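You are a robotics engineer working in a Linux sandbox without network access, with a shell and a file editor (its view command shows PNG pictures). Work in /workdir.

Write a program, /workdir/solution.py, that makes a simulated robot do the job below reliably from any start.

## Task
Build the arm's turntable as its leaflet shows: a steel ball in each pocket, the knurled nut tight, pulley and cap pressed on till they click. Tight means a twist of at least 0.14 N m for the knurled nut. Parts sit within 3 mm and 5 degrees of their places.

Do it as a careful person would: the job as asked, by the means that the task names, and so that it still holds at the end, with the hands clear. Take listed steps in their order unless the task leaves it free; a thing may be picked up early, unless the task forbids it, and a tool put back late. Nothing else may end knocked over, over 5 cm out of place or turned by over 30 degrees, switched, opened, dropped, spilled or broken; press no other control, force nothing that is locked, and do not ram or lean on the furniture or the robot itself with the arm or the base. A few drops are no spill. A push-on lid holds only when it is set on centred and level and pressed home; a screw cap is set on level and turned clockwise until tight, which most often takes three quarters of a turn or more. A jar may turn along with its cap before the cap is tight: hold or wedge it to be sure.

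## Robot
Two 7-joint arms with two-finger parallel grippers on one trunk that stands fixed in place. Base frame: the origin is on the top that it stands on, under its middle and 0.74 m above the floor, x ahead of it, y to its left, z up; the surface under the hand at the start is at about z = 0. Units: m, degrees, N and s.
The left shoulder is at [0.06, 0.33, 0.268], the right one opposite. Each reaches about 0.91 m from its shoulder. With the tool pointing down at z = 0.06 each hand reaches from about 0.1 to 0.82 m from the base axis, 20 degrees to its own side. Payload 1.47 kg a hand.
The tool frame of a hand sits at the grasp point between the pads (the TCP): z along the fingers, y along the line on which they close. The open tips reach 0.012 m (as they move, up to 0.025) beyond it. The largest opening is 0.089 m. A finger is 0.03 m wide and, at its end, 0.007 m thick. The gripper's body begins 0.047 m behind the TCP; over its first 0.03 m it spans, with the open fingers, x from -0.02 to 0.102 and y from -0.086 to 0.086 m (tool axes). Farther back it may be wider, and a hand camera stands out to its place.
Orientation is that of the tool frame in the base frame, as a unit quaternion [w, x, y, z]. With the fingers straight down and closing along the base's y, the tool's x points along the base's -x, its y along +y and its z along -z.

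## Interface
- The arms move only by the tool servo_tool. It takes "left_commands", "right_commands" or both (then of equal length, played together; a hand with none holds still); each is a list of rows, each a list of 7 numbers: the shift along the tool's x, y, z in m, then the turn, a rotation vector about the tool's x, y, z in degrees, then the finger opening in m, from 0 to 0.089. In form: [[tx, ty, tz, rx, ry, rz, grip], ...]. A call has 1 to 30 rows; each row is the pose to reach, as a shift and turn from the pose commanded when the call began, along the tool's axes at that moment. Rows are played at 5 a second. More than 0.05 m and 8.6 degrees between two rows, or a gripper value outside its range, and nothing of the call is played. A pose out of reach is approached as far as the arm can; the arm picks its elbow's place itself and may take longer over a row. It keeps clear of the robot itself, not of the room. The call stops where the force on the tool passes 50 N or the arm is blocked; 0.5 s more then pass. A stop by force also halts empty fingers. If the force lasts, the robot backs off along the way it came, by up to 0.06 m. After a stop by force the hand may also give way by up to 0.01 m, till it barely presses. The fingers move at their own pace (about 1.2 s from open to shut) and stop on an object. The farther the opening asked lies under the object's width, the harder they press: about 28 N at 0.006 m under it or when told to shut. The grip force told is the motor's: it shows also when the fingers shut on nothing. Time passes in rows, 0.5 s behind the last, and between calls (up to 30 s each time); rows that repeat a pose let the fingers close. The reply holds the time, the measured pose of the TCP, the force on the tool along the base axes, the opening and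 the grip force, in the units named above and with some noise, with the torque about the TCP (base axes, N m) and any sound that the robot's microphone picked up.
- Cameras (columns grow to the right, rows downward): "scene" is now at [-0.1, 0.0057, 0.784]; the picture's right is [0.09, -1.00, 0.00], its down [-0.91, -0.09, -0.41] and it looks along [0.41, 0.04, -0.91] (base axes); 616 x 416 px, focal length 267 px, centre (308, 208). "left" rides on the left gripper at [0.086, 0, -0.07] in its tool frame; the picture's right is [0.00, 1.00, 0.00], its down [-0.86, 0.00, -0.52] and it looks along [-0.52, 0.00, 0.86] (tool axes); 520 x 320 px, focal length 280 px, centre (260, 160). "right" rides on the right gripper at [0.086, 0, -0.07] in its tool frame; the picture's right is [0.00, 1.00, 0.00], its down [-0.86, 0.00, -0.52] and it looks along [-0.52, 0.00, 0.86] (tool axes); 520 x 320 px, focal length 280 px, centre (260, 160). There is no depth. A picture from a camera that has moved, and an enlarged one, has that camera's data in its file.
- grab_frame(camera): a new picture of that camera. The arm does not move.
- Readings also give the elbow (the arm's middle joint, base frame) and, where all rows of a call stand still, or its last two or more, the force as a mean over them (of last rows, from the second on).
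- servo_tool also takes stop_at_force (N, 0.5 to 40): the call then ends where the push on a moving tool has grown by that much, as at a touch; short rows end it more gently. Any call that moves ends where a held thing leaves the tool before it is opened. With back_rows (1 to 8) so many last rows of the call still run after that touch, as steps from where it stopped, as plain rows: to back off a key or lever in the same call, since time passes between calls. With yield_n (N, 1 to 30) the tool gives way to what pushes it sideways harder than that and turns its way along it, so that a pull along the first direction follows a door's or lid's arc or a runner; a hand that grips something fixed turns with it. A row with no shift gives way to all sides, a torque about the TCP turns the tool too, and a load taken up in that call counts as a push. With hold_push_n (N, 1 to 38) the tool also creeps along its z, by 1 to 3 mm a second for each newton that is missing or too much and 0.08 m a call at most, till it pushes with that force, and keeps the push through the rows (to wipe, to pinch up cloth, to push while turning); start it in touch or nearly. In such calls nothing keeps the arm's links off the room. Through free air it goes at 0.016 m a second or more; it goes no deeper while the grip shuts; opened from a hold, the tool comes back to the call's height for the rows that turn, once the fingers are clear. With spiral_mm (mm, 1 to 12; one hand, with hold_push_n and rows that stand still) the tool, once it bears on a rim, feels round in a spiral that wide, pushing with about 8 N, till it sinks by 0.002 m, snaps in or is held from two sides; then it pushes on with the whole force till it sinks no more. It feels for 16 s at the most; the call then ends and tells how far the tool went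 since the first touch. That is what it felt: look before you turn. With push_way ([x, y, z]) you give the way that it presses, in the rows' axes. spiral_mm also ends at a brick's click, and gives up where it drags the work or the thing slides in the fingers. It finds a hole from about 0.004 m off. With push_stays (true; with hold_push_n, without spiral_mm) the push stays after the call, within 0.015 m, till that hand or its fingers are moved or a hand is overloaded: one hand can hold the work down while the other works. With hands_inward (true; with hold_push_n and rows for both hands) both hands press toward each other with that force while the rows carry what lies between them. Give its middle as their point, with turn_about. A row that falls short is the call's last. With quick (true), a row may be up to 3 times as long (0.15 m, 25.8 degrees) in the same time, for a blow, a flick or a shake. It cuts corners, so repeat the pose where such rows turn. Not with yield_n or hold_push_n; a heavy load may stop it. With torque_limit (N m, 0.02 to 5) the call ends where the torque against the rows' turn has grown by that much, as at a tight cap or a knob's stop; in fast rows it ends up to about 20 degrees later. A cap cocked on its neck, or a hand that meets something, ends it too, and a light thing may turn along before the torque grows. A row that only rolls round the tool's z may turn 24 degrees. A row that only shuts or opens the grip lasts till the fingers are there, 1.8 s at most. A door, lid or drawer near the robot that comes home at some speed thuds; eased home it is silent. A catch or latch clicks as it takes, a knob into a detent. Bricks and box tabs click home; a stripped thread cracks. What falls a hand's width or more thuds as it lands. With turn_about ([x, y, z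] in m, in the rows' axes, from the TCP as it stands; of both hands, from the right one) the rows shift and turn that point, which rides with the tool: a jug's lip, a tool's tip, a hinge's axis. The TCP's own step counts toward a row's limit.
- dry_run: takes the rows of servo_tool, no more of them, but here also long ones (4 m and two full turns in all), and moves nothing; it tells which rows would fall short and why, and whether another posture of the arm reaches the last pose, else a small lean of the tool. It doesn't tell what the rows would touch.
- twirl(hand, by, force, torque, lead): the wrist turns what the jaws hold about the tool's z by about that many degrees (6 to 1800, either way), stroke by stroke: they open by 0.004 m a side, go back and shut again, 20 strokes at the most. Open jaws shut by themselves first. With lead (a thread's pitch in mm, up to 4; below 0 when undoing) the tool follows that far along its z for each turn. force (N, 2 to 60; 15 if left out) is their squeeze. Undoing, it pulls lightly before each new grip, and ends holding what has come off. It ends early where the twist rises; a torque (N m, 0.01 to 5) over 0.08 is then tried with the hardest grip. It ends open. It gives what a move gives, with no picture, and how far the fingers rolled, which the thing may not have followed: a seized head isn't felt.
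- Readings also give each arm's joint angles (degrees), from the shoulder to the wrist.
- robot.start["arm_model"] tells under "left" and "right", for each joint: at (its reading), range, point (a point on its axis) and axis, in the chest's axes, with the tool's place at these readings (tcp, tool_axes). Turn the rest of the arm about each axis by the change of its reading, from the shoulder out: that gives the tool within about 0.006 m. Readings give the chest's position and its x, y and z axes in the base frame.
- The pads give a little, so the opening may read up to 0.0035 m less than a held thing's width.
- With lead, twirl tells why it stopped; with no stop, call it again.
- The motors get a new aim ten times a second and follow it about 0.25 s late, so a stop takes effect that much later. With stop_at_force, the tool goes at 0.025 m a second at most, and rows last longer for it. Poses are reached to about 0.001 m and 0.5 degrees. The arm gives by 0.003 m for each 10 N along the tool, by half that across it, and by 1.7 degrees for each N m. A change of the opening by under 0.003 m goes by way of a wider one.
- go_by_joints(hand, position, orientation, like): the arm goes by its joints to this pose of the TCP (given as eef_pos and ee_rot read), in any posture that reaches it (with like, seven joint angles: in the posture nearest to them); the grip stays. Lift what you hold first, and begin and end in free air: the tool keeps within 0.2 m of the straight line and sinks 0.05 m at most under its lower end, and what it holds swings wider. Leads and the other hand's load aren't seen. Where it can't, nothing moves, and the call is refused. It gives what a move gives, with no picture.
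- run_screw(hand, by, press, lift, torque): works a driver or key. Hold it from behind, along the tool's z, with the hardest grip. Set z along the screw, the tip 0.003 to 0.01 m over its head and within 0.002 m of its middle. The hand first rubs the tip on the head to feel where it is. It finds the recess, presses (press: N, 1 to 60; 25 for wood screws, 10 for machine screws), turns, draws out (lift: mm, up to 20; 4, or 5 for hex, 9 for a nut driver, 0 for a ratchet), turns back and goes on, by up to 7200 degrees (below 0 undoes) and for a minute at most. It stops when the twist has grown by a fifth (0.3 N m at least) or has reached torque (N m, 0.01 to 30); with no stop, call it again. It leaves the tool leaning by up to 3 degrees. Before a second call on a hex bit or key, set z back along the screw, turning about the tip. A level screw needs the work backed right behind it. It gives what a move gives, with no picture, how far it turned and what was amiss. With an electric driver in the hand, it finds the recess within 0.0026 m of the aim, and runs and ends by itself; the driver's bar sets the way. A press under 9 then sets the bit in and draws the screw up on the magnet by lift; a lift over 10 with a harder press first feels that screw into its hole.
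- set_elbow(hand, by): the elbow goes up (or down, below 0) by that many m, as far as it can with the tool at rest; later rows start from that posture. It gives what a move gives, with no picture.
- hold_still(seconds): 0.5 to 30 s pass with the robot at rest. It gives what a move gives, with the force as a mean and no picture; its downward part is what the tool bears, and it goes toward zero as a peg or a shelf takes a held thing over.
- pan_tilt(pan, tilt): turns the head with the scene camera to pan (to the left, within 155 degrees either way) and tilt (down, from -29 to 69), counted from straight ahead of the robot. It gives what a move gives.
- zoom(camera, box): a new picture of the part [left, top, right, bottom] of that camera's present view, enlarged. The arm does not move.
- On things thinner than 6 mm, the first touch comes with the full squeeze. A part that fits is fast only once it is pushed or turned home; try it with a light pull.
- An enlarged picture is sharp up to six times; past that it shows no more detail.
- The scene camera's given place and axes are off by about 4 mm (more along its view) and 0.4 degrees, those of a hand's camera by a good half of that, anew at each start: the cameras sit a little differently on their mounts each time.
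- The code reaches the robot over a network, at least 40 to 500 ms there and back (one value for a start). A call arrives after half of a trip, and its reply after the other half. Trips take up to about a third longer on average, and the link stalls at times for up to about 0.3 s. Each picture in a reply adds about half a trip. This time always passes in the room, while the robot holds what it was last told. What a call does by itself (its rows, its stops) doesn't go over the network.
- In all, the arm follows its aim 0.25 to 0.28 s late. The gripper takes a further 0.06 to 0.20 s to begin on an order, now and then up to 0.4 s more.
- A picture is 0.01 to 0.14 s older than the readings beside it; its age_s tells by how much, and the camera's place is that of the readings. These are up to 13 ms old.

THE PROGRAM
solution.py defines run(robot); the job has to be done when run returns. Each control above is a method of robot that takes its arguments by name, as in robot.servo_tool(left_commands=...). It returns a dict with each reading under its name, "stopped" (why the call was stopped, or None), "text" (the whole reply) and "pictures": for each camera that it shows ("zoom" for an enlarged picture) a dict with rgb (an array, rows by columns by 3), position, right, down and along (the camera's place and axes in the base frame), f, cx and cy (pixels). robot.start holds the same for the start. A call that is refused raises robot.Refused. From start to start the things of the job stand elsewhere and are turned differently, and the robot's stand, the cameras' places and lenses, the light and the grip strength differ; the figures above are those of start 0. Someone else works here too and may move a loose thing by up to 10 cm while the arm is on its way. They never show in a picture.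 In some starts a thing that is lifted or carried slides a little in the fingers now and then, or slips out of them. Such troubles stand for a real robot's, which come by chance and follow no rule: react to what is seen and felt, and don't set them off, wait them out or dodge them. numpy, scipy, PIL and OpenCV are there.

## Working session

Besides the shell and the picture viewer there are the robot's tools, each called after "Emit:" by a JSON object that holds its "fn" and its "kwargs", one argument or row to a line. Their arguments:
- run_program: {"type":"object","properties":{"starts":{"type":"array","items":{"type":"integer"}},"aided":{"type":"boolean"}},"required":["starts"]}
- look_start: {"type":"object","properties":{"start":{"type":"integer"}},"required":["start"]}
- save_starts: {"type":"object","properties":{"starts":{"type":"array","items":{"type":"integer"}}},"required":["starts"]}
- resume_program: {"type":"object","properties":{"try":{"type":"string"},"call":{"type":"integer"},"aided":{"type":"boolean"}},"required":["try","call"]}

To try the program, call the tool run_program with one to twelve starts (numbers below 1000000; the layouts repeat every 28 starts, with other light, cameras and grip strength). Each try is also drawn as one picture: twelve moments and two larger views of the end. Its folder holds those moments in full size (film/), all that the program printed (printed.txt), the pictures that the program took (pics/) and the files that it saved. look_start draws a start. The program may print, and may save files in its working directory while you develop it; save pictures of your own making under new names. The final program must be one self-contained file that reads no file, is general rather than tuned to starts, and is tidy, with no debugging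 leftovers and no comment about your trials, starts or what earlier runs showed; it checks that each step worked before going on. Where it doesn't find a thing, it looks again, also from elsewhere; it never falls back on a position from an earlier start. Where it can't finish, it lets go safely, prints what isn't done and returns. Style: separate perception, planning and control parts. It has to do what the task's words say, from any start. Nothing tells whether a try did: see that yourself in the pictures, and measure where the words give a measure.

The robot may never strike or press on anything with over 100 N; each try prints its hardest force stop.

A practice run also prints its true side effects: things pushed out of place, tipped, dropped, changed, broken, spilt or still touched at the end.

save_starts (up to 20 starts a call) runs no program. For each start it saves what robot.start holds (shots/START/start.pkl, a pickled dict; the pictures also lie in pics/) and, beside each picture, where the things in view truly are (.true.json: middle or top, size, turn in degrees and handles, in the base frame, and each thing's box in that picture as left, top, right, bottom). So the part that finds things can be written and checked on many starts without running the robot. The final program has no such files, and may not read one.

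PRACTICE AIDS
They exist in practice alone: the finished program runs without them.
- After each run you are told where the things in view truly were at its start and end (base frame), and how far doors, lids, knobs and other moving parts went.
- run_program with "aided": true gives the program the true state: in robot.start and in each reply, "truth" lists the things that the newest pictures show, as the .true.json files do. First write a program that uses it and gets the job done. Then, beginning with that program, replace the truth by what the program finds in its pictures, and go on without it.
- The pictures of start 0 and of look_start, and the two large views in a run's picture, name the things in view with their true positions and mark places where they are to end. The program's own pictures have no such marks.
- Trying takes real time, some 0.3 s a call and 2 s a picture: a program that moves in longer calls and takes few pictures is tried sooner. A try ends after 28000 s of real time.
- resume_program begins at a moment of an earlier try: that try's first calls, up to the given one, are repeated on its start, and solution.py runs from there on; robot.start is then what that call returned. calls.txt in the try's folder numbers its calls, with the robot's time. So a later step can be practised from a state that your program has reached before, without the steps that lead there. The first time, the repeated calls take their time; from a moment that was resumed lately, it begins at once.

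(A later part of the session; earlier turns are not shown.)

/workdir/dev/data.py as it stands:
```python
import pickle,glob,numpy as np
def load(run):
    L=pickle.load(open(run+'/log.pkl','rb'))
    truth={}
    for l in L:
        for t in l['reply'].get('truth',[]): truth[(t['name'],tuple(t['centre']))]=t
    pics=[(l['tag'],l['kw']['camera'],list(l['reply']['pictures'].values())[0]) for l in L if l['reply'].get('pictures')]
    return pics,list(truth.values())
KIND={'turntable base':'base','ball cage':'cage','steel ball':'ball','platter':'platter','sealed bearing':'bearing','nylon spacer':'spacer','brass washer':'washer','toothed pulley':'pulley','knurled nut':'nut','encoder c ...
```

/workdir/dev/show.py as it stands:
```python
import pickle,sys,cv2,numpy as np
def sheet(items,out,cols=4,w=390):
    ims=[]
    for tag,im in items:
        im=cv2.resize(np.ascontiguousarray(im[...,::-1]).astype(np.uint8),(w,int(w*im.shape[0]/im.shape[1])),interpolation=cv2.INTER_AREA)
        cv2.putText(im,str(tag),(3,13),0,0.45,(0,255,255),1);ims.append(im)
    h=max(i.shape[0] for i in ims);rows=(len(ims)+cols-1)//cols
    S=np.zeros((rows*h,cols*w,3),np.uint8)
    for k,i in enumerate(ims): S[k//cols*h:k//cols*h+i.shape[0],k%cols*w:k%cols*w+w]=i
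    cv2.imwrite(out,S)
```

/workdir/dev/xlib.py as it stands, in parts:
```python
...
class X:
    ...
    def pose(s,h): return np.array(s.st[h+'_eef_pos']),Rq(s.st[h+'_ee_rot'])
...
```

```bash
mkdir -p /workdir/src && cd /workdir/src && cat > 00_head.py <<'E'
"""Build the turntable of the leaflet: cage, ten balls, platter, pulley, bearing, spacer, washer, nut, cap.

Sections: geometry, the parts, perception, planning, control, the job. Lengths are in metres.
"""
from dataclasses import dataclass, field
from itertools import product

import cv2
import numpy as np
from scipy import ndimage
from scipy.optimize import least_squares
from scipy.spatial.transform import Rotation
E
cat > 10_geometry.py <<'E'


# ---------------------------------------------------------------- geometry

UP = np.array([0.0, 0.0, 1.0])


def rotation(axis, angle):
    """Rotation matrices about unit axes (..., 3) by angles (...) in radians."""
    axis, angle = np.asarray(axis, float), np.asarray(angle, float)
    x, y, z = np.moveaxis(axis, -1, 0)
    o = np.zeros_like(x)
    k = np.stack([np.stack([o, -z, y], -1), np.stack([z, o, -x], -1), np.stack([-y, x, o], -1)], -2)
    return np.eye(3) + np.sin(angle)[..., None, None] * k + (1 - np.cos(angle))[..., None, None] * (k @ k)


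def from_rotvec(vector):
    return Rotation.from_rotvec(vector).as_matrix()


def to_rotvec(matrix):
    return Rotation.from_matrix(matrix).as_rotvec()


def norm(v):
    return np.linalg.norm(v, axis=-1)


def unit(v):
    v = np.asarray(v, float)
    return v / np.maximum(norm(v), 1e-12)[..., None]


def dot(a, b):
    return np.sum(a * b, -1)


def turned(matrix, v):
    return np.sum(matrix * np.asarray(v)[..., None, :], -1)


def angle_about(axis, a, b):
    """The turn about an axis that brings direction a round to direction b."""
    return np.arctan2(dot(axis, np.cross(a, b)), dot(a, b) - dot(axis, a) * dot(axis, b))


def apart(a, b):
    """Distance between points as seen from above."""
    return norm(np.asarray(a)[..., :2] - np.asarray(b)[..., :2])


def at_height(point, z):
    return np.array([point[0], point[1], z])


def circle(radius, z, angles):
    return np.stack(np.broadcast_arrays(radius * np.cos(angles), radius * np.sin(angles), z), -1)


def round_angles(count):
    return np.arange(count) * 2 * np.pi / count


def ramp(value, start, end):
    """0 at start, 1 at end, level beyond both."""
    return np.clip((value - start) / (end - start), 0, 1)


@dataclass(frozen=True, eq=False)
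class Pose:
    """A frame: its origin, and its axes as the columns of a matrix."""
    position: np.ndarray
    axes: np.ndarray = field(default_factory=lambda: np.eye(3))

    def __matmul__(self, inner):
        return Pose(self.place(inner.position), self.axes @ inner.axes)

    def inverse(self):
        return Pose(-self.position @ self.axes, self.axes.T)

    def place(self, local_points):
        return np.asarray(local_points) @ self.axes.T + self.position

    def local(self, points):
        return (np.asarray(points) - self.position) @ self.axes

    def shifted(self, shift):
        return Pose(self.position + shift, self.axes)

    def raised(self, height):
        return self.shifted(height * UP)

    def backed(self, distance):
        return self.shifted(-distance * self.axes[:, 2])

    def toward(self, other, share):
        turn = to_rotvec(self.axes.T @ other.axes)
        return Pose(self.position + share * (other.position - self.position), self.axes @ from_rotvec(share * turn))

    def turn_to(self, other):
        return np.degrees(norm(to_rotvec(self.axes.T @ other.axes)))


def hand_axes(yaw, pitch=0.0):
    """Tool axes with the fingers down, the camera facing along yaw, and the fingers pitched that way (degrees)."""
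    return Rotation.from_euler('ZY', [yaw, -pitch], degrees=True).as_matrix() @ np.diag([-1.0, 1.0, -1.0])


def yaw_and_pitch(axes):
    return np.degrees(np.arctan2(-axes[0, 1], axes[1, 1])), np.degrees(np.arcsin(-axes[2, 0]))
E
cat > 20_parts.py <<'E'


# ---------------------------------------------------------------- the parts

def mm(*rows):
    return np.array(rows) / 1000


@dataclass(frozen=True, eq=False)
class Part:
    """A round part; heights count from its foot."""
    name: str
    body: np.ndarray    # rows of radius, top: the cylinders that enclose it
    patches: tuple      # rows of colour, inner radius, outer radius, height (mm): its look from above
    edges: np.ndarray   # rows of radius, height at the far side, height at the near side: its outline
    width: float = 0.0  # between the fingers
    tips: float = 0.0   # of the fingertips when it is gripped
    seat: float = 0.0   # of its foot on the finished turntable

    @property
    def radius(self):
        return self.body[0, 0]

    @property
    def height(self):
        return self.body[-1, 1]


BASE = Part('base', mm((70, 16), (18, 24), (8.5, 57), (5.8, 92)),
            (('pale', 48, 56, 16), ('dark', 59, 68, 16), ('dark', 28, 45, 16)),
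            mm((46.8, 16, 16), (57.2, 16, 16)))
CAGE = Part('ball cage', mm((69.5, 7), (22, 17)),
            (('orange', 64, 69, 7), ('orange', 26, 40, 7), ('not orange', 72, 78, 4)),
            mm((69.5, 6.5, 0.5)), width=0.044, tips=0.009, seat=0.016)
BALL = Part('steel ball', mm((9.5, 19)),
            (('pale', 0, 5, 15), ('table', 12, 18, 9)),
            mm((9.5, 9.5, 9.5)), width=0.019, tips=0.005, seat=0.016)
PLATTER = Part('platter', mm((68, 8), (22, 28)),
               (('blue', 56, 67, 8), ('blue', 26, 50, 8), ('not blue', 71, 77, 4)),
               mm((68, 7.5, 0.5)), width=0.044, tips=0.011, seat=0.035)
PULLEY = Part('pulley', mm((29.5, 14)),
              (('pale', 24, 28, 14), ('not pale', 0, 15, 7), ('table', 33, 40, 7)),
              mm((28.5, 14, 14), (23.7, 14, 14), (22.4, 0.5, 13)), width=0.059, tips=0.005, seat=0.043)
BEARING = Part('bearing', mm((16, 10)),
               (('red', 9.2, 12.2, 9.3), ('not red', 0, 7, 9.3), ('not red', 14, 17, 9.3), ('table', 19, 25, 5)),
               mm((12.6, 9.3, 9.3), (8.8, 9.3, 9.3)), width=0.032, tips=0.0045, seat=0.057)
SPACER = Part('spacer', mm((9.5, 13)),
              (('pale', 6.8, 9.2, 13), ('table', 13, 19, 7)),
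              mm((9.5, 12.5, 0.5), (7.2, 13, 13)), width=0.019, tips=0.005, seat=0.067)
WASHER = Part('washer', mm((13, 4)),
              (('yellow', 5.5, 12.5, 4), ('not yellow', 15, 18, 2), ('table', 16, 22, 2)),
              mm((13, 3.5, 0.5), (4.3, 0.5, 3.3)), width=0.026, tips=0.0005, seat=0.080)
NUT = Part('knurled nut', mm((17, 14), (5, 22)),
           (('dark', 9, 16, 14), ('not dark', 0, 3, 22), ('table', 22, 28, 7)),
           mm((17, 13, 1), (4.2, 22, 22)), width=0.034, tips=0.005, seat=0.0845)
CAP = Part('encoder cap', mm((10, 14)),
           (('red', 5, 9.5, 14), ('not red', 14, 18, 7), ('table', 14, 20, 7)),
           mm((10, 13, 0.5), (4, 14, 14)), width=0.020, tips=0.005, seat=0.0985)
PARTS = (BASE, CAGE, PLATTER, PULLEY, NUT, BEARING, WASHER, CAP, SPACER, BALL)

POCKETS = 10
POCKET_CIRCLE = 0.052
POCKET_RADIUS = 0.0105
THREAD_PITCH_MM = 1.25
E
cat > 30_perception.py <<'E'


# ---------------------------------------------------------------- perception

GREY_FROM_WOOD = np.array([-0.10, 0.19])   # step in (log R/G, log B/G) from the table's wood to neutral grey
HUES = {'red': (-24, 16), 'orange': (-55, -28), 'yellow': (-90, -58), 'blue': (110, 155), 'green': (185, 235)}


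def log_colour(rgb):
    return np.log(rgb.astype(np.float32) + 6)


def chroma(logs):
    return logs[..., ::2] - logs[..., 1:2]


def commonest_chroma(rgb):
    """The tint of the table, in a picture that is mostly of the table."""
    logs = log_colour(cv2.blur(rgb, (5, 5))[::3, ::3]).reshape(-1, 3)
    tints = chroma(logs)
    tints = tints[(logs[:, 1] > np.log(70)) & (tints[:, 0] - tints[:, 1] > 0.36)]
    centre = np.median(tints, 0)
    for width in (0.15, 0.08, 0.04, 0.04):
        centre = np.average(tints, 0, 1e-9 + np.exp(-0.5 * (norm(tints - centre) / width) ** 2))
    return centre


def colour_maps(rgb, wood):
    """For each colour name, how far each pixel is of that colour (0 to 1)."""
    logs = log_colour(cv2.GaussianBlur(rgb, (0, 0), 0.7))
    tint = chroma(logs) - (wood + GREY_FROM_WOOD).astype(np.float32)
    strength, hue = norm(tint), np.degrees(np.arctan2(tint[..., 1], tint[..., 0]))
    maps = {}
    for name, (low, high) in HUES.items():
        off_middle = abs((hue - (low + high) / 2 + 180) % 360 - 180) - (high - low) / 2
        maps[name] = ramp(off_middle, 4, -4) * (ramp(strength, 0.18, 0.3) if name == 'green' else ramp(strength, 0.38, 0.55))
    woody = ramp(norm(tint + GREY_FROM_WOOD), 0.13, 0.07)
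    lit = logs[..., 1][woody > 0.9]
    light = logs[..., 1] - (np.percentile(lit, 60) if lit.size > 0.05 * woody.size else np.log(150))
    maps['dark'] = ramp(light, -0.55, -0.8) * ramp(strength, 0.4, 0.28)
    maps['pale'] = ramp(light, -0.75, -0.5) * ramp(strength, 0.18, 0.11)
    maps['table'] = np.maximum(woody * (1 - maps['dark']), maps['green'])
    return {name: values.astype(np.float32) for name, values in maps.items()}


class View:
    """A picture, the pose that it was taken from, and the pixels that the robot does not hide."""

    def __init__(self, picture, wood):
        self.rgb = np.ascontiguousarray(picture['rgb'], np.uint8)
        self.focal, self.centre = picture['f'], np.array([picture['cx'], picture['cy']]) - 0.5
        axes = np.array([picture['right'], picture['down'], picture['along']]).T
        self.told = self.pose = Pose(np.array(picture['position']), from_rotvec(to_rotvec(axes)))
        self.clear = np.ones(self.rgb.shape[:2], np.float32)
        self.logs = cv2.GaussianBlur(log_colour(self.rgb), (0, 0), 0.8)
        self.colours = colour_maps(self.rgb, wood)

    def project(self, points, pose=None):
        local = (pose or self.pose).local(points)
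        return self.centre + self.focal * local[..., :2] / np.maximum(local[..., 2:], 1e-3)

    def pixel_size(self, point):
        return self.pose.local(point)[2] / self.focal

    def hide(self, solids):
        """Mask out convex solids, each given by its corner points."""
        for corners in solids:
            hull = cv2.convexHull(np.clip(self.project(corners), -2e4, 2e4).astype(np.int32))
            cv2.fillConvexPoly(self.clear, hull, 0.0)

    @staticmethod
    def sample(image, pixels):
        """Values of an image at pixels (rows, columns, 2); 0 outside it."""
        return cv2.remap(image, pixels.astype(np.float32), None, cv2.INTER_LINEAR)

    def sees(self, points):
        return self.sample(self.clear, self.project(np.reshape(points, (1, -1, 3))))[0] > 0.99

    def colour_map(self, colour):
        return 1 - self.colours[colour[4:]] if colour.startswith('not ') else self.colours[colour]

    def share(self, colour, points):
        """How much of the visible ones among the points is of a colour."""
        pixels = self.project(np.reshape(points, (1, -1, 3)))
        clear = self.sample(self.clear, pixels)
        return float(np.sum(self.sample(self.colour_map(colour), pixels) * clear) / max(clear.sum(), 1))


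class Overhead:
    """A square grid over the table on which a view is seen as from straight above."""

    def __init__(self, view, centre, half):
        self.view = view
        self.step = max(0.001, 0.8 * view.pixel_size(centre), half / 250)
        ticks = np.arange(-half, half, self.step)
        self.points = np.stack(np.meshgrid(centre[0] + ticks, centre[1] + ticks, [centre[2]], indexing='ij'), -1)[:, :, 0]
        self.pixels = {}

    def image(self, source, height):
        if height not in self.pixels:
            self.pixels[height] = self.view.project(self.points + height * UP)
        return self.view.sample(source, self.pixels[height])

    def ring_mean(self, source, inner, outer, height):
        """The mean of a picture-sized map over a ring round each grid point; 0 where little of the ring shows."""
        reach = int(outer / self.step) + 1
        radii = np.hypot(*np.mgrid[-reach:reach + 1, -reach:reach + 1]) * self.step
        kernel = ramp(radii - inner, -self.step / 2, self.step / 2) * ramp(outer - radii, -self.step / 2, self.step / 2)
        kernel = (kernel / kernel.sum()).astype(np.float32)
        total, seen = (cv2.filter2D(self.image(image, height), -1, kernel, borderType=cv2.BORDER_CONSTANT)
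                       for image in (source * self.view.clear, self.view.clear))
        return np.clip(total / np.maximum(seen, 0.6), 0, 1)

    def peaks(self, score, least, spacing):
        """Local maxima of a score map, best first, as (score, point)."""
        size = 2 * int(spacing / self.step) + 1
        smooth = cv2.GaussianBlur(score, (0, 0), max(0.6, 0.001 / self.step))
        rows, columns = np.nonzero((smooth >= ndimage.maximum_filter(smooth, size)) & (score > least))
        return sorted(((float(score[i, j]), self.points[i, j]) for i, j in zip(rows, columns)), key=lambda p: -p[0])


@dataclass(eq=False)
class Thing:
    """A part found lying somewhere."""
    part: Part
    foot: np.ndarray
    score: float


def detect(view, centre, half, parts=PARTS, least=0.5):
    """The parts that a view shows within a square of the table."""
    overhead, found = Overhead(view, centre, half), []
    for part in parts:
        means = [overhead.ring_mean(view.colour_map(colour), *mm(*ring)) for colour, *ring in part.patches]
        score = np.prod(means, 0) ** (1 / len(means)) * ramp(np.min(means, 0), 0.15, 0.45)
        for value, foot in overhead.peaks(score, least, part.radius):
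            found.append(Thing(part, foot, value))
    return found
E
cat > ../dev/lib.py <<'E'
import glob
exec('\n'.join(open(f).read() for f in sorted(glob.glob('/workdir/src/*.py'))))
np.set_printoptions(precision=2,suppress=True,linewidth=170)
E
cat > ../dev/t_det.py <<'E'
import sys,time; sys.path.insert(0,'dev')
from lib import *
from data import load
from collections import defaultdict
NAME={'turntable base':BASE,'ball cage':CAGE,'steel ball':BALL,'platter':PLATTER,'sealed bearing':BEARING,'nylon spacer':SPACER,'brass washer':WASHER,'toothed pulley':PULLEY,'knurled nut':NUT,'encoder cap':CAP}
def aim(v):
    p,a=v.pose.position,v.pose.axes[:,2]; return p-a*p[2]/a[2]
def middle(v):
    d=v.pose.axes@np.array([*((np.array(v.rgb.shape[1::-1])/2-v.centre)/v.focal),1]);p=v.pose.position;return p-d*p[2]/d[2]
if __name__=='__main__':
  S=defaultdict(list)
  for run in sorted(glob.glob('runs/008_*')):
    pics,truth=load(run); wood={}
    for tag,cam,p in pics:
        if tag in('tile','sweep') : wood.setdefault(cam,[]).append(commonest_chroma(p['rgb']))
    print(run,{c:(np.median(w,0),np.std(w,0)) for c,w in wood.items()})
    wood={c:np.median(w,0) for c,w in wood.items()}
    for i,(tag,cam,p) in enumerate(pics):
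        if tag not in('tile','sweep','hover') or cam not in wood: continue
        v=View(p,wood[cam]);c=middle(v);half=min(0.33,v.pixel_size(c)*p['rgb'].shape[1]*0.55)
        t0=time.time();F=detect(v,c,half,least=0.2);dt=time.time()-t0
        for t in truth:
            if t['name'] not in NAME: continue
            P=NAME[t['name']];q=np.array(t['centre'])
            if not v.sees(q+circle(P.radius+0.012,0,round_angles(8))).all() or abs(q-c)[:2].max()>half-0.02: continue
            s=max([f.score for f in F if f.part is P and apart(f.foot,q)<0.016],default=0)
            S[P.name,'true',tag].append((s,run[9:],i))
        for f in F:
            near=min(truth,key=lambda t:apart(t['centre'],f.foot))
            d=apart(near['centre'],f.foot)
            if NAME.get(near['name']) is f.part and d<0.016: continue
            S[f.part.name,'false',near['name'] if d<max(near['size'][:2])/2+0.01 else 'none'].append((f.score,run[9:],i,tuple(np.round(f.foot[:2],2).tolist())))
  for k,l in sorted(S.items()):
    s=np.array([a[0] for a in l])
    if k[1]=='true': print(k,len(s),np.percentile(s,[0,10,25,50,100]))
    elif s.max()>0.4: print('    ',k,(s>0.4).sum(),np.round(sorted(s)[::-1][:4],2),max(l)[1:])
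E
cd .. && time python3 dev/t_det.py
```

```text
runs/008_start1 {'scene': (array([ 0.18, -0.34], dtype=float32), array([0.01, 0.01], dtype=float32)), 'right': (array([ 0.17, -0.33], dtype=float32), array([0., 0.], dtype=float32))}
runs/008_start10 {'scene': (array([ 0.19, -0.35], dtype=float32), array([0., 0.], dtype=float32)), 'right': (array([ 0.13, -0.3 ], dtype=float32), array([0., 0.], dtype=float32))}
runs/008_start11 {'scene': (array([ 0.19, -0.36], dtype=float32), array([0., 0.], dtype=float32)), 'right': (array([ 0.17, -0.35], dtype=float32), array([0.01, 0.01], dtype=float32))}
runs/008_start3 {'scene': (array([ 0.2 , -0.33], dtype=float32), array([0.  , 0.01], dtype=float32)), 'right': (array([ 0.2 , -0.32], dtype=float32), array([0., 0.], dtype=float32))}
runs/008_start4 {'scene': (array([ 0.12, -0.3 ], dtype=float32), array([0., 0.], dtype=float32)), 'right': (array([ 0.18, -0.33], dtype=float32), array([0., 0.], dtype=float32))}
runs/008_start6 {'scene': (array([ 0.16, -0.34], dtype=float32), array([0.01, 0.01], dtype=float32)), 'right': (array([ 0.16, -0.34], dtype=float32), array([0., 0.], dtype=float32))}
runs/008_start9 {'scene': (array([ 0.2 , -0.32], dtype=float32), array([0.  , 0.01], dtype=float32)), 'right': (array([ 0.15, -0.29], dtype=float32), array([0., 0.], dtype=float32))}
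('ball cage', 'true', 'sweep') 1 [0.86 0.86 0.86 0.86 0.86]
('ball cage', 'true', 'tile') 4 [0.94 0.94 0.95 0.95 0.96]
     ('base', 'false', 'none') 18 [0.55 0.55 0.55 0.54] ('start4', 5, (0.06, -0.42))
('base', 'true', 'sweep') 7 [0.97 0.98 0.99 0.99 1.  ]
('base', 'true', 'tile') 6 [0.97 0.98 0.98 0.98 0.99]
     ('bearing', 'false', 'encoder cap') 13 [0.71 0.7  0.7  0.7 ] ('start9', 5, (0.51, -0.1))
     ('bearing', 'false', 'none') 15 [0.74 0.69 0.68 0.66] ('start6', 3, (0.25, -0.31))
     ('bearing', 'false', 'red fuse') 4 [0.68 0.65 0.64 0.56] ('start1', 2, (0.33, 0.37))
     ('bearing', 'false', 'steel ball') 1 [0.55] ('start10', 3, (0.35, -0.72))
('bearing', 'true', 'hover') 3 [0.   0.15 0.36 0.73 0.9 ]
('bearing', 'true', 'sweep') 6 [0.   0.18 0.46 0.79 0.93]
('bearing', 'true', 'tile') 10 [0.82 0.89 0.92 0.97 0.99]
     ('encoder cap', 'false', 'none') 16 [0.98 0.98 0.97 0.94] ('start11', 5, (0.5, -0.55))
     ('encoder cap', 'false', 'red fuse') 8 [0.67 0.62 0.56 0.54] ('start1', 4, (0.31, 0.36))
     ('encoder cap', 'false', 'sealed bearing') 9 [0.58 0.56 0.56 0.54] ('start11', 4, (0.54, -0.31))
('encoder cap', 'true', 'hover') 3 [0.84 0.86 0.89 0.94 0.97]
('encoder cap', 'true', 'sweep') 7 [0.   0.   0.43 0.91 0.98]
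('encoder cap', 'true', 'tile') 5 [0.8  0.81 0.81 0.95 0.97]
     ('knurled nut', 'false', 'blue fuse') 1 [0.59 0.35] ('start3', 2, (0.37, 0.34))
     ('knurled nut', 'false', 'brass washer') 2 [0.65 0.54] ('start11', 9, (0.29, -0.61))
     ('knurled nut', 'false', 'none') 417 [1.   1.   0.99 0.99] ('start4', 1, (0.18, -0.21))
     ('knurled nut', 'false', 'nylon spacer') 1 [0.62] ('start6', 9, (0.06, -0.18))
     ('knurled nut', 'false', 'red fuse') 3 [0.53 0.51 0.44 0.23] ('start1', 2, (0.31, 0.34))
     ('knurled nut', 'false', 'sealed bearing') 8 [0.68 0.65 0.61 0.6 ] ('start10', 1, (0.19, -0.36))
     ('knurled nut', 'false', 'steel ball') 11 [0.69 0.67 0.62 0.62] ('start3', 14, (0.27, -0.31))
     ('knurled nut', 'false', 'toothed pulley') 8 [0.76 0.64 0.62 0.53] ('start11', 9, (0.47, -0.4))
     ('knurled nut', 'false', 'turntable base') 123 [0.76 0.75 0.73 0.72] ('start1', 1, (0.32, -0.01))
     ('knurled nut', 'false', 'yellow fuse') 2 [0.46 0.44 0.37] ('start1', 2, (0.26, 0.33))
('knurled nut', 'true', 'hover') 5 [0.88 0.89 0.89 0.9  0.99]
('knurled nut', 'true', 'sweep') 6 [0.98 0.98 0.98 0.99 1.  ]
('knurled nut', 'true', 'tile') 6 [0.94 0.95 0.96 0.96 0.99]
('platter', 'true', 'tile') 7 [0.99 0.99 0.99 0.99 1.  ]
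     ('pulley', 'false', 'blue fuse') 3 [0.7  0.67 0.67] ('start1', 4, (0.37, 0.36))
     ('pulley', 'false', 'none') 377 [0.98 0.98 0.98 0.96] ('start4', 9, (0.48, 0.06))
     ('pulley', 'false', 'red fuse') 6 [0.78 0.74 0.73 0.72] ('start1', 4, (0.32, 0.36))
     ('pulley', 'false', 'sealed bearing') 3 [0.62 0.62 0.61] ('start3', 3, (0.51, -0.02))
     ('pulley', 'false', 'steel ball') 4 [0.68 0.65 0.47 0.46] ('start10', 3, (0.51, -0.59))
     ('pulley', 'false', 'toothed pulley') 1 [0.67] ('start10', 3, (0.52, -0.36))
     ('pulley', 'false', 'turntable base') 5 [0.52 0.45 0.42 0.41] ('start4', 9, (0.13, 0.06))
     ('pulley', 'false', 'turntable leaflet') 1 [0.49] ('start3', 14, (0.56, -0.15))
     ('pulley', 'false', 'yellow fuse') 3 [0.63 0.62 0.61] ('start3', 2, (0.26, 0.36))
('pulley', 'true', 'sweep') 4 [0.81 0.86 0.92 0.96 0.99]
('pulley', 'true', 'tile') 6 [0.93 0.94 0.96 0.96 0.99]
     ('spacer', 'false', 'blue fuse') 3 [0.7  0.69 0.59 0.24] ('start3', 4, (0.37, 0.34))
     ('spacer', 'false', 'none') 893 [0.96 0.95 0.95 0.95] ('start4', 4, (0.45, 0.35))
     ('spacer', 'false', 'red fuse') 1 [0.68] ('start1', 2, (0.29, 0.36))
     ('spacer', 'false', 'sealed bearing') 22 [0.6  0.54 0.54 0.54] ('start4', 2, (0.32, 0.05))
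     ('spacer', 'false', 'steel ball') 230 [0.93 0.92 0.91 0.9 ] ('start10', 9, (0.51, -0.6))
     ('spacer', 'false', 'toothed pulley') 45 [0.76 0.75 0.74 0.74] ('start1', 4, (0.46, 0.01))
     ('spacer', 'false', 'turntable base') 1 [0.41 0.34 0.33 0.33] ('start4', 9, (0.13, 0.07))
     ('spacer', 'false', 'turntable leaflet') 3 [0.79 0.76 0.6 ] ('start3', 14, (0.54, -0.12))
     ('spacer', 'false', 'yellow fuse') 2 [0.58 0.55 0.22] ('start3', 2, (0.24, 0.34))
('spacer', 'true', 'hover') 1 [0.95 0.95 0.95 0.95 0.95]
('spacer', 'true', 'sweep') 13 [0.   0.85 0.95 0.98 1.  ]
('spacer', 'true', 'tile') 11 [0.91 0.91 0.96 0.98 1.  ]
     ('steel ball', 'false', 'blue fuse') 4 [0.87 0.74 0.44 0.41] ('start3', 4, (0.37, 0.34))
     ('steel ball', 'false', 'brass washer') 1 [0.49] ('start3', 9, (0.35, -0.21))
     ('steel ball', 'false', 'encoder cap') 5 [0.6  0.58 0.52 0.52] ('start1', 3, (0.44, -0.18))
     ('steel ball', 'false', 'knurled nut') 12 [0.6  0.59 0.55 0.53] ('start9', 14, (0.38, -0.34))
     ('steel ball', 'false', 'none') 1192 [0.97 0.93 0.93 0.93] ('start10', 4, (0.45, 0.09))
     ('steel ball', 'false', 'nylon spacer') 45 [0.98 0.97 0.93 0.92] ('start11', 3, (0.34, -0.33))
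     ('steel ball', 'false', 'red fuse') 4 [0.78 0.77 0.76 0.67] ('start9', 4, (0.3, 0.34))
     ('steel ball', 'false', 'sealed bearing') 29 [0.7  0.65 0.64 0.64] ('start1', 5, (0.41, -0.28))
     ('steel ball', 'false', 'steel ball') 1 [0.81] ('start1', 5, (0.1, -0.13))
     ('steel ball', 'false', 'toothed pulley') 62 [0.86 0.84 0.84 0.84] ('start9', 4, (0.48, 0.05))
     ('steel ball', 'false', 'turntable base') 2 [0.55 0.52 0.4  0.4 ] ('start6', 9, (0.21, 0.01))
     ('steel ball', 'false', 'turntable leaflet') 1 [0.69] ('start3', 5, (0.54, -0.14))
     ('steel ball', 'false', 'yellow fuse') 4 [0.8  0.71 0.7  0.65] ('start9', 4, (0.27, 0.34))
('steel ball', 'true', 'hover') 28 [0.   0.64 0.9  0.95 1.  ]
('steel ball', 'true', 'sweep') 102 [0.   0.91 0.96 0.98 1.  ]
('steel ball', 'true', 'tile') 94 [0.   0.7  0.94 0.99 1.  ]
     ('washer', 'false', 'none') 1 [0.46 0.34 0.33 0.3 ] ('start11', 2, (0.25, -0.05))
     ('washer', 'false', 'yellow fuse') 2 [0.49 0.49 0.31 0.26] ('start3', 2, (0.27, 0.37))
('washer', 'true', 'hover') 7 [0.98 0.99 0.99 1.   1.  ]
('washer', 'true', 'sweep') 14 [0.77 0.87 0.95 0.96 0.98]
('washer', 'true', 'tile') 9 [0.97 0.97 0.98 0.98 1.  ]
real	2m4.731s
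user	1m58.776s
sys	0m8.801s
```

```bash
cd /workdir && cat > dev/t_cls.py <<'E'
import sys; sys.path.insert(0,'dev')
from t_det import *
from show import sheet
COL={'table':(120,90,50),'pale':(255,255,255),'dark':(90,0,120),'red':(255,0,0),'orange':(255,128,0),'yellow':(255,255,0),'blue':(0,0,255)}
def paint(v): return np.clip(sum(v.colours[k][...,None]*np.array(c) for k,c in COL.items()),0,255)
if __name__=='__main__':
  it=[]
  for run,idx in (('runs/008_start4',(1,4,9)),('runs/008_start10',(3,9,18))):
    pics,truth=load(run)
    for i in idx:
        tag,cam,p=pics[i];v=View(p,commonest_chroma(p['rgb']));it+=[(tag,v.rgb),(tag,paint(v))]
  sheet(it,'m.png',4,400)
E
python3 dev/t_cls.py
```

```text
Traceback (most recent call last):
  File "/workdir/dev/t_cls.py", line 11, in <module>
    tag,cam,p=pics[i];v=View(p,commonest_chroma(p['rgb']));it+=[(tag,v.rgb),(tag,paint(v))]
              ~~~~^^^
IndexError: list index out of range
```

View /workdir/m.png

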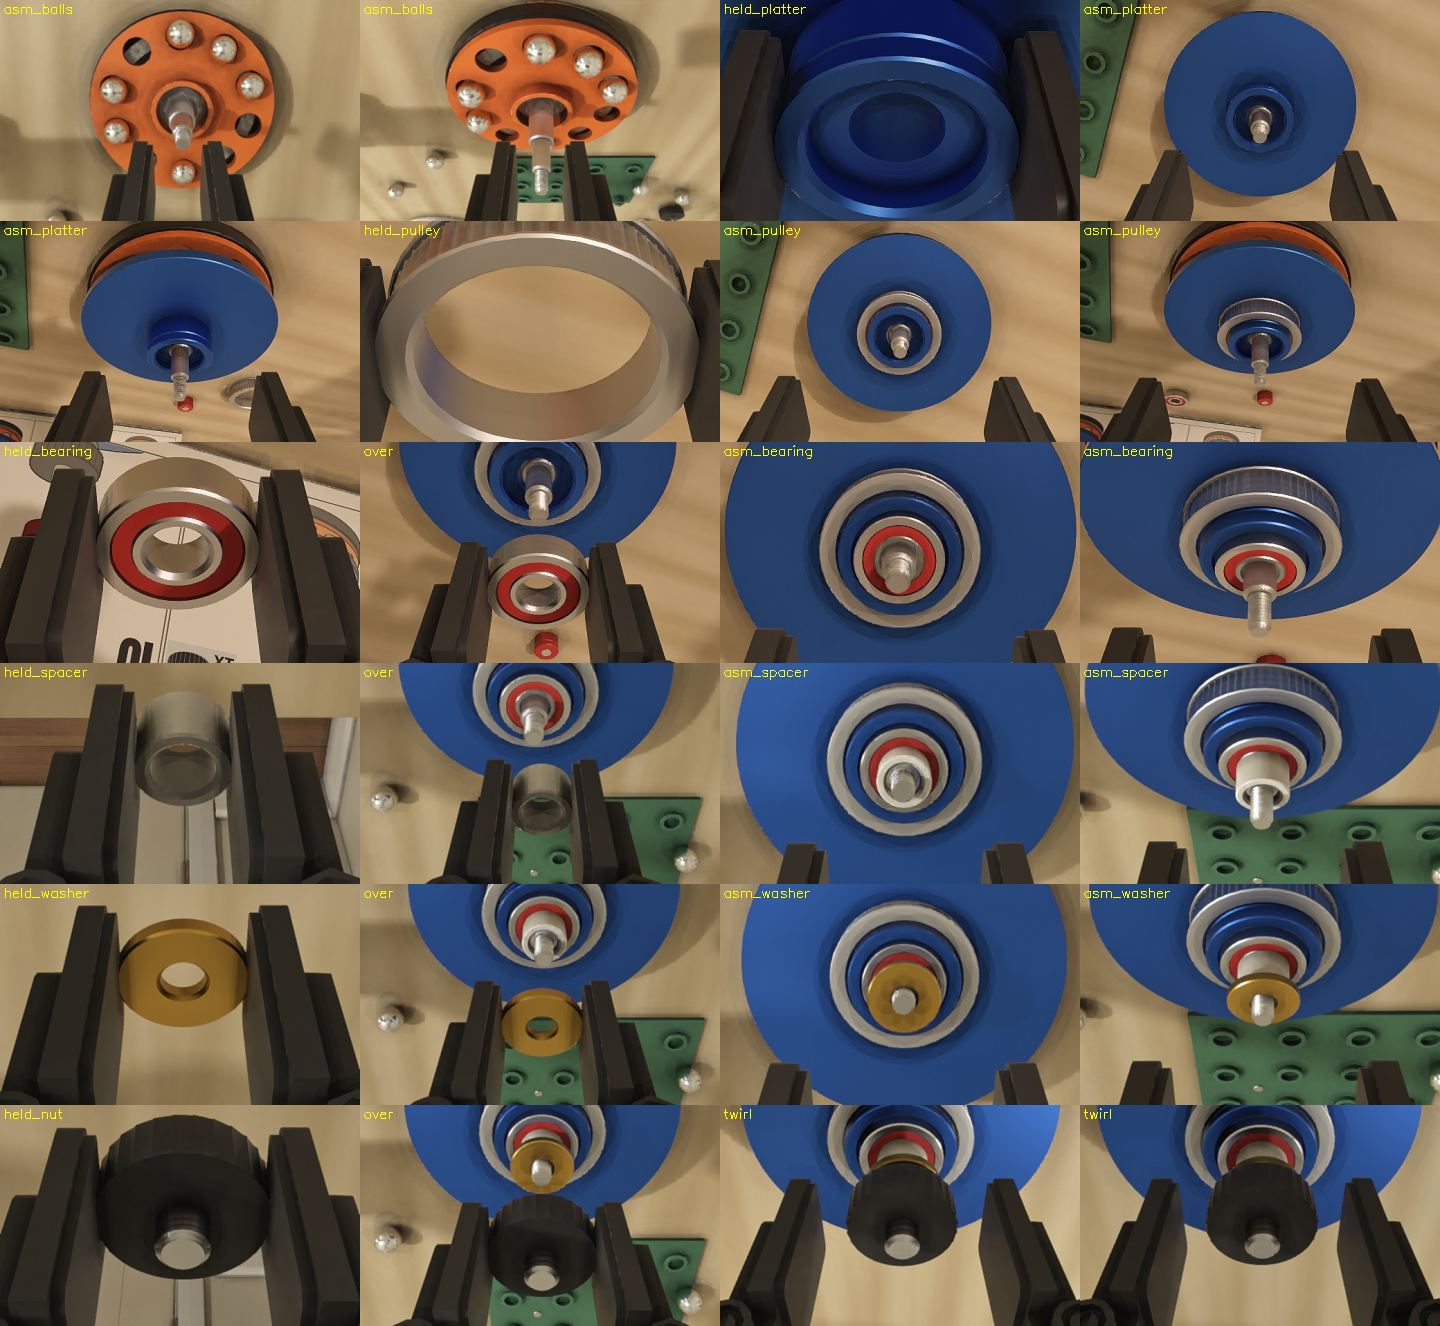

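```bash
cd /workdir && sed -i 's/(3,9,18)/(3,9,-1)/' dev/t_cls.py && python3 dev/t_cls.py && echo ok
```

```text
ok
```

View /workdir/m.png

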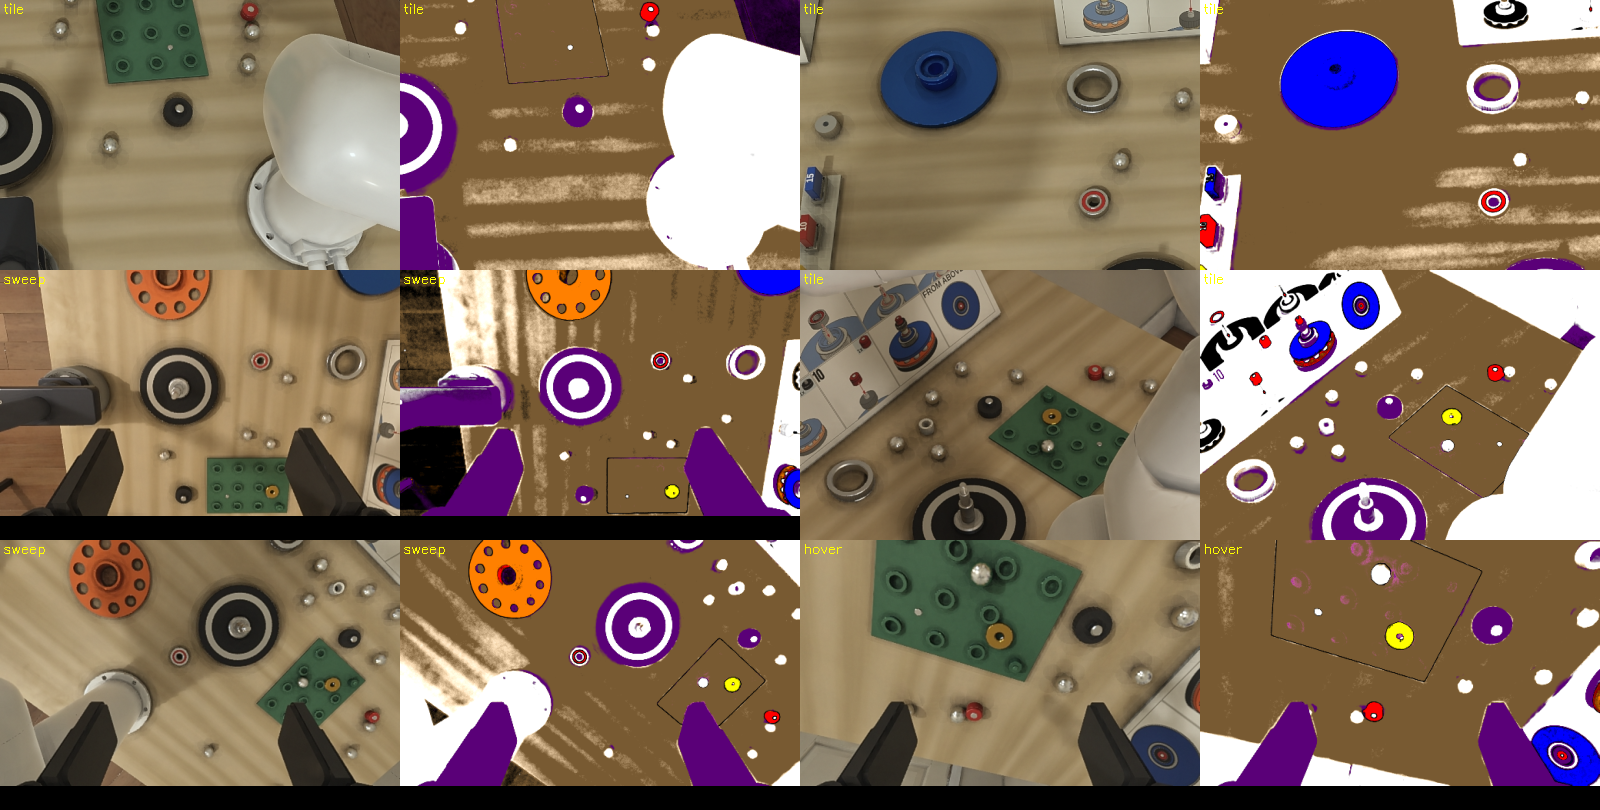

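```bash
cd /workdir && cat > dev/t_pale.py <<'E'
import sys; sys.path.insert(0,'dev')
from t_det import *
S=defaultdict(list)
for run in sorted(glob.glob('runs/008_*')):
    pics,truth=load(run); wood={}
    for tag,cam,p in pics:
        if tag in('tile','sweep') : wood.setdefault(cam,[]).append(commonest_chroma(p['rgb']))
    wood={c:np.median(w,0) for c,w in wood.items()}
    for i,(tag,cam,p) in enumerate(pics):
        if tag not in('tile','sweep','hover') or cam not in wood: continue
        v=View(p,wood[cam]);logs=log_colour(cv2.GaussianBlur(v.rgb,(0,0),0.7))
        T=((chroma(logs)-wood[cam])@GREY_FROM_WOOD/(GREY_FROM_WOOD@GREY_FROM_WOOD)).astype(np.float32)
        for t in truth:
            P=NAME.get(t['name'])
            if P not in(BALL,SPACER,PULLEY,BASE): continue
            q=at_height(t['centre'],t['foot_top_z'][0])
            if not v.sees(q+circle(P.radius+0.012,0,round_angles(8))).all(): continue
            F=detect(v,q,0.016+P.radius*2,[P],0.75);F=[f for f in F if apart(f.foot,q)<0.014]
            if not F: continue
            q=F[0].foot
            def m(r0,r1,z,img=T): return float(np.median(v.sample(img,v.project(q+circle(np.linspace(r0,r1,4)[:,None]/1000,z/1000,round_angles(24))))))
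            G=logs[...,1].copy();R=P.radius*1000;out=m(R+8,R+14,0,G)
            if P is BALL or P is SPACER: S[P.name,tag].append((m(0,3,14),m(3,5,14),m(5,7,13),m(7,9,13),m(13,18,9),m(0,3,13,G)-out,m(4,5.5,13,G)-out,m(7,9,13,G)-out))
            else: S[P.name,tag].append((m(*P.patches[0][1:]),m(R+5,R+10,7),m(*P.patches[0][1:],G)-out))
for k,l in sorted(S.items()):
    print(k,len(l));print(np.percentile(l,[0,5,50,95,100],axis=0))
E
python3 dev/t_pale.py
```

```text
('base', 'sweep') 7
[[ 0.72 -0.19  0.16]
 [ 0.74 -0.18  0.16]
 [ 0.82 -0.13  0.26]
 [ 0.9   0.    0.41]
 [ 0.91  0.03  0.42]]
('base', 'tile') 5
[[ 0.74 -0.08  0.2 ]
 [ 0.76 -0.08  0.21]
 [ 0.85 -0.04  0.23]
 [ 0.89 -0.02  0.44]
 [ 0.89 -0.01  0.44]]
('pulley', 'sweep') 4
[[ 0.82 -0.15  0.09]
 [ 0.82 -0.14  0.09]
 [ 0.86 -0.05  0.12]
 [ 0.91 -0.01  0.18]
 [ 0.92 -0.01  0.18]]
('pulley', 'tile') 6
[[ 0.88 -0.07  0.11]
 [ 0.89 -0.06  0.11]
 [ 0.99  0.02  0.13]
 [ 1.03  0.11  0.18]
 [ 1.03  0.12  0.19]]
('spacer', 'hover') 1
[[ 0.78  0.55  0.75  0.86 -0.12 -0.6  -0.41  0.29]
 [ 0.78  0.55  0.75  0.86 -0.12 -0.6  -0.41  0.29]
 [ 0.78  0.55  0.75  0.86 -0.12 -0.6  -0.41  0.29]
 [ 0.78  0.55  0.75  0.86 -0.12 -0.6  -0.41  0.29]
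 [ 0.78  0.55  0.75  0.86 -0.12 -0.6  -0.41  0.29]]
('spacer', 'sweep') 12
[[-0.33 -0.25  0.53  0.78 -0.21 -1.38 -0.74  0.16]
 [-0.28 -0.05  0.65  0.82 -0.19 -1.37 -0.66  0.18]
 [ 0.18  0.52  0.86  0.93 -0.08 -1.09 -0.32  0.28]
 [ 0.93  0.83  0.95  1.    0.15 -0.39 -0.14  0.34]
 [ 0.95  0.89  0.95  1.01  0.18 -0.34 -0.12  0.34]]
('spacer', 'tile') 11
[[ 0.26  0.37  0.72  0.84 -0.17 -1.35 -0.65  0.31]
 [ 0.34  0.47  0.73  0.84 -0.15 -1.28 -0.56  0.32]
 [ 0.87  0.66  0.9   1.02 -0.03 -0.58 -0.39  0.35]
 [ 1.01  0.81  0.93  1.08  0.05 -0.47 -0.07  0.39]
 [ 1.07  0.85  0.95  1.09  0.05 -0.46 -0.04  0.4 ]]
('steel ball', 'hover') 25
[[ 0.71  0.75  0.63  0.08 -0.21 -0.02  0.04 -0.13]
 [ 0.74  0.77  0.72  0.34 -0.16  0.08  0.12 -0.1 ]
 [ 0.82  0.84  0.81  0.54 -0.04  0.2   0.18  0.03]
 [ 0.92  0.89  0.87  0.69  0.8   0.55  0.6   0.18]
 [ 1.02  0.93  0.93  0.75  1.03  0.77  0.84  0.44]]
('steel ball', 'sweep') 100
[[ 0.74  0.72  0.47  0.14 -0.29  0.01 -0.06 -0.2 ]
 [ 0.77  0.75  0.56  0.17 -0.17  0.07  0.04 -0.15]
 [ 0.87  0.83  0.7   0.39 -0.03  0.22  0.15 -0.04]
 [ 1.06  0.91  0.82  0.6   0.44  0.63  0.51  0.18]
 [ 1.3   0.95  0.91  0.89  0.99  0.88  0.8   0.48]]
('steel ball', 'tile') 89
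[[ 0.79  0.84  0.66  0.03 -0.23  0.11  0.06 -0.18]
 [ 0.8   0.85  0.73  0.16 -0.11  0.14  0.1  -0.16]
 [ 0.88  0.89  0.82  0.37 -0.02  0.27  0.18 -0.03]
 [ 1.11  0.97  0.93  0.67  0.76  0.68  0.55  0.22]
 [ 1.18  0.99  0.99  0.87  1.08  0.85  0.8   0.38]]
```

```bash
cd /workdir && cat > dev/t_tray.py <<'E'
import sys; sys.path.insert(0,'dev')
from t_det import *
from show import sheet
it=[]
for run in sorted(glob.glob('runs/008_*')):
    pics,truth=load(run)
    w=[t for t in truth if t['name']=='brass washer'][0]
    for tag,cam,p in [a for a in pics if a[0]=='washer'][:1]+[a for a in pics if a[0]=='hover'][:1]:
        v=View(p,np.array([.17,-.33]));c=at_height(w['centre'],0.008)
        t=np.arange(-.07,.07,.0004);P=np.stack(np.meshgrid(c[0]+t,c[1]+t,[c[2]],indexing='ij'),-1)[:,:,0]
        it.append((f"{run[9:]} {w['foot_top_z']} {w['tilt']}",v.sample(v.rgb,v.project(P))))
sheet(it[:12],'m.png',6,260)
E
python3 dev/t_tray.py && echo ok
```

```text
ok
```

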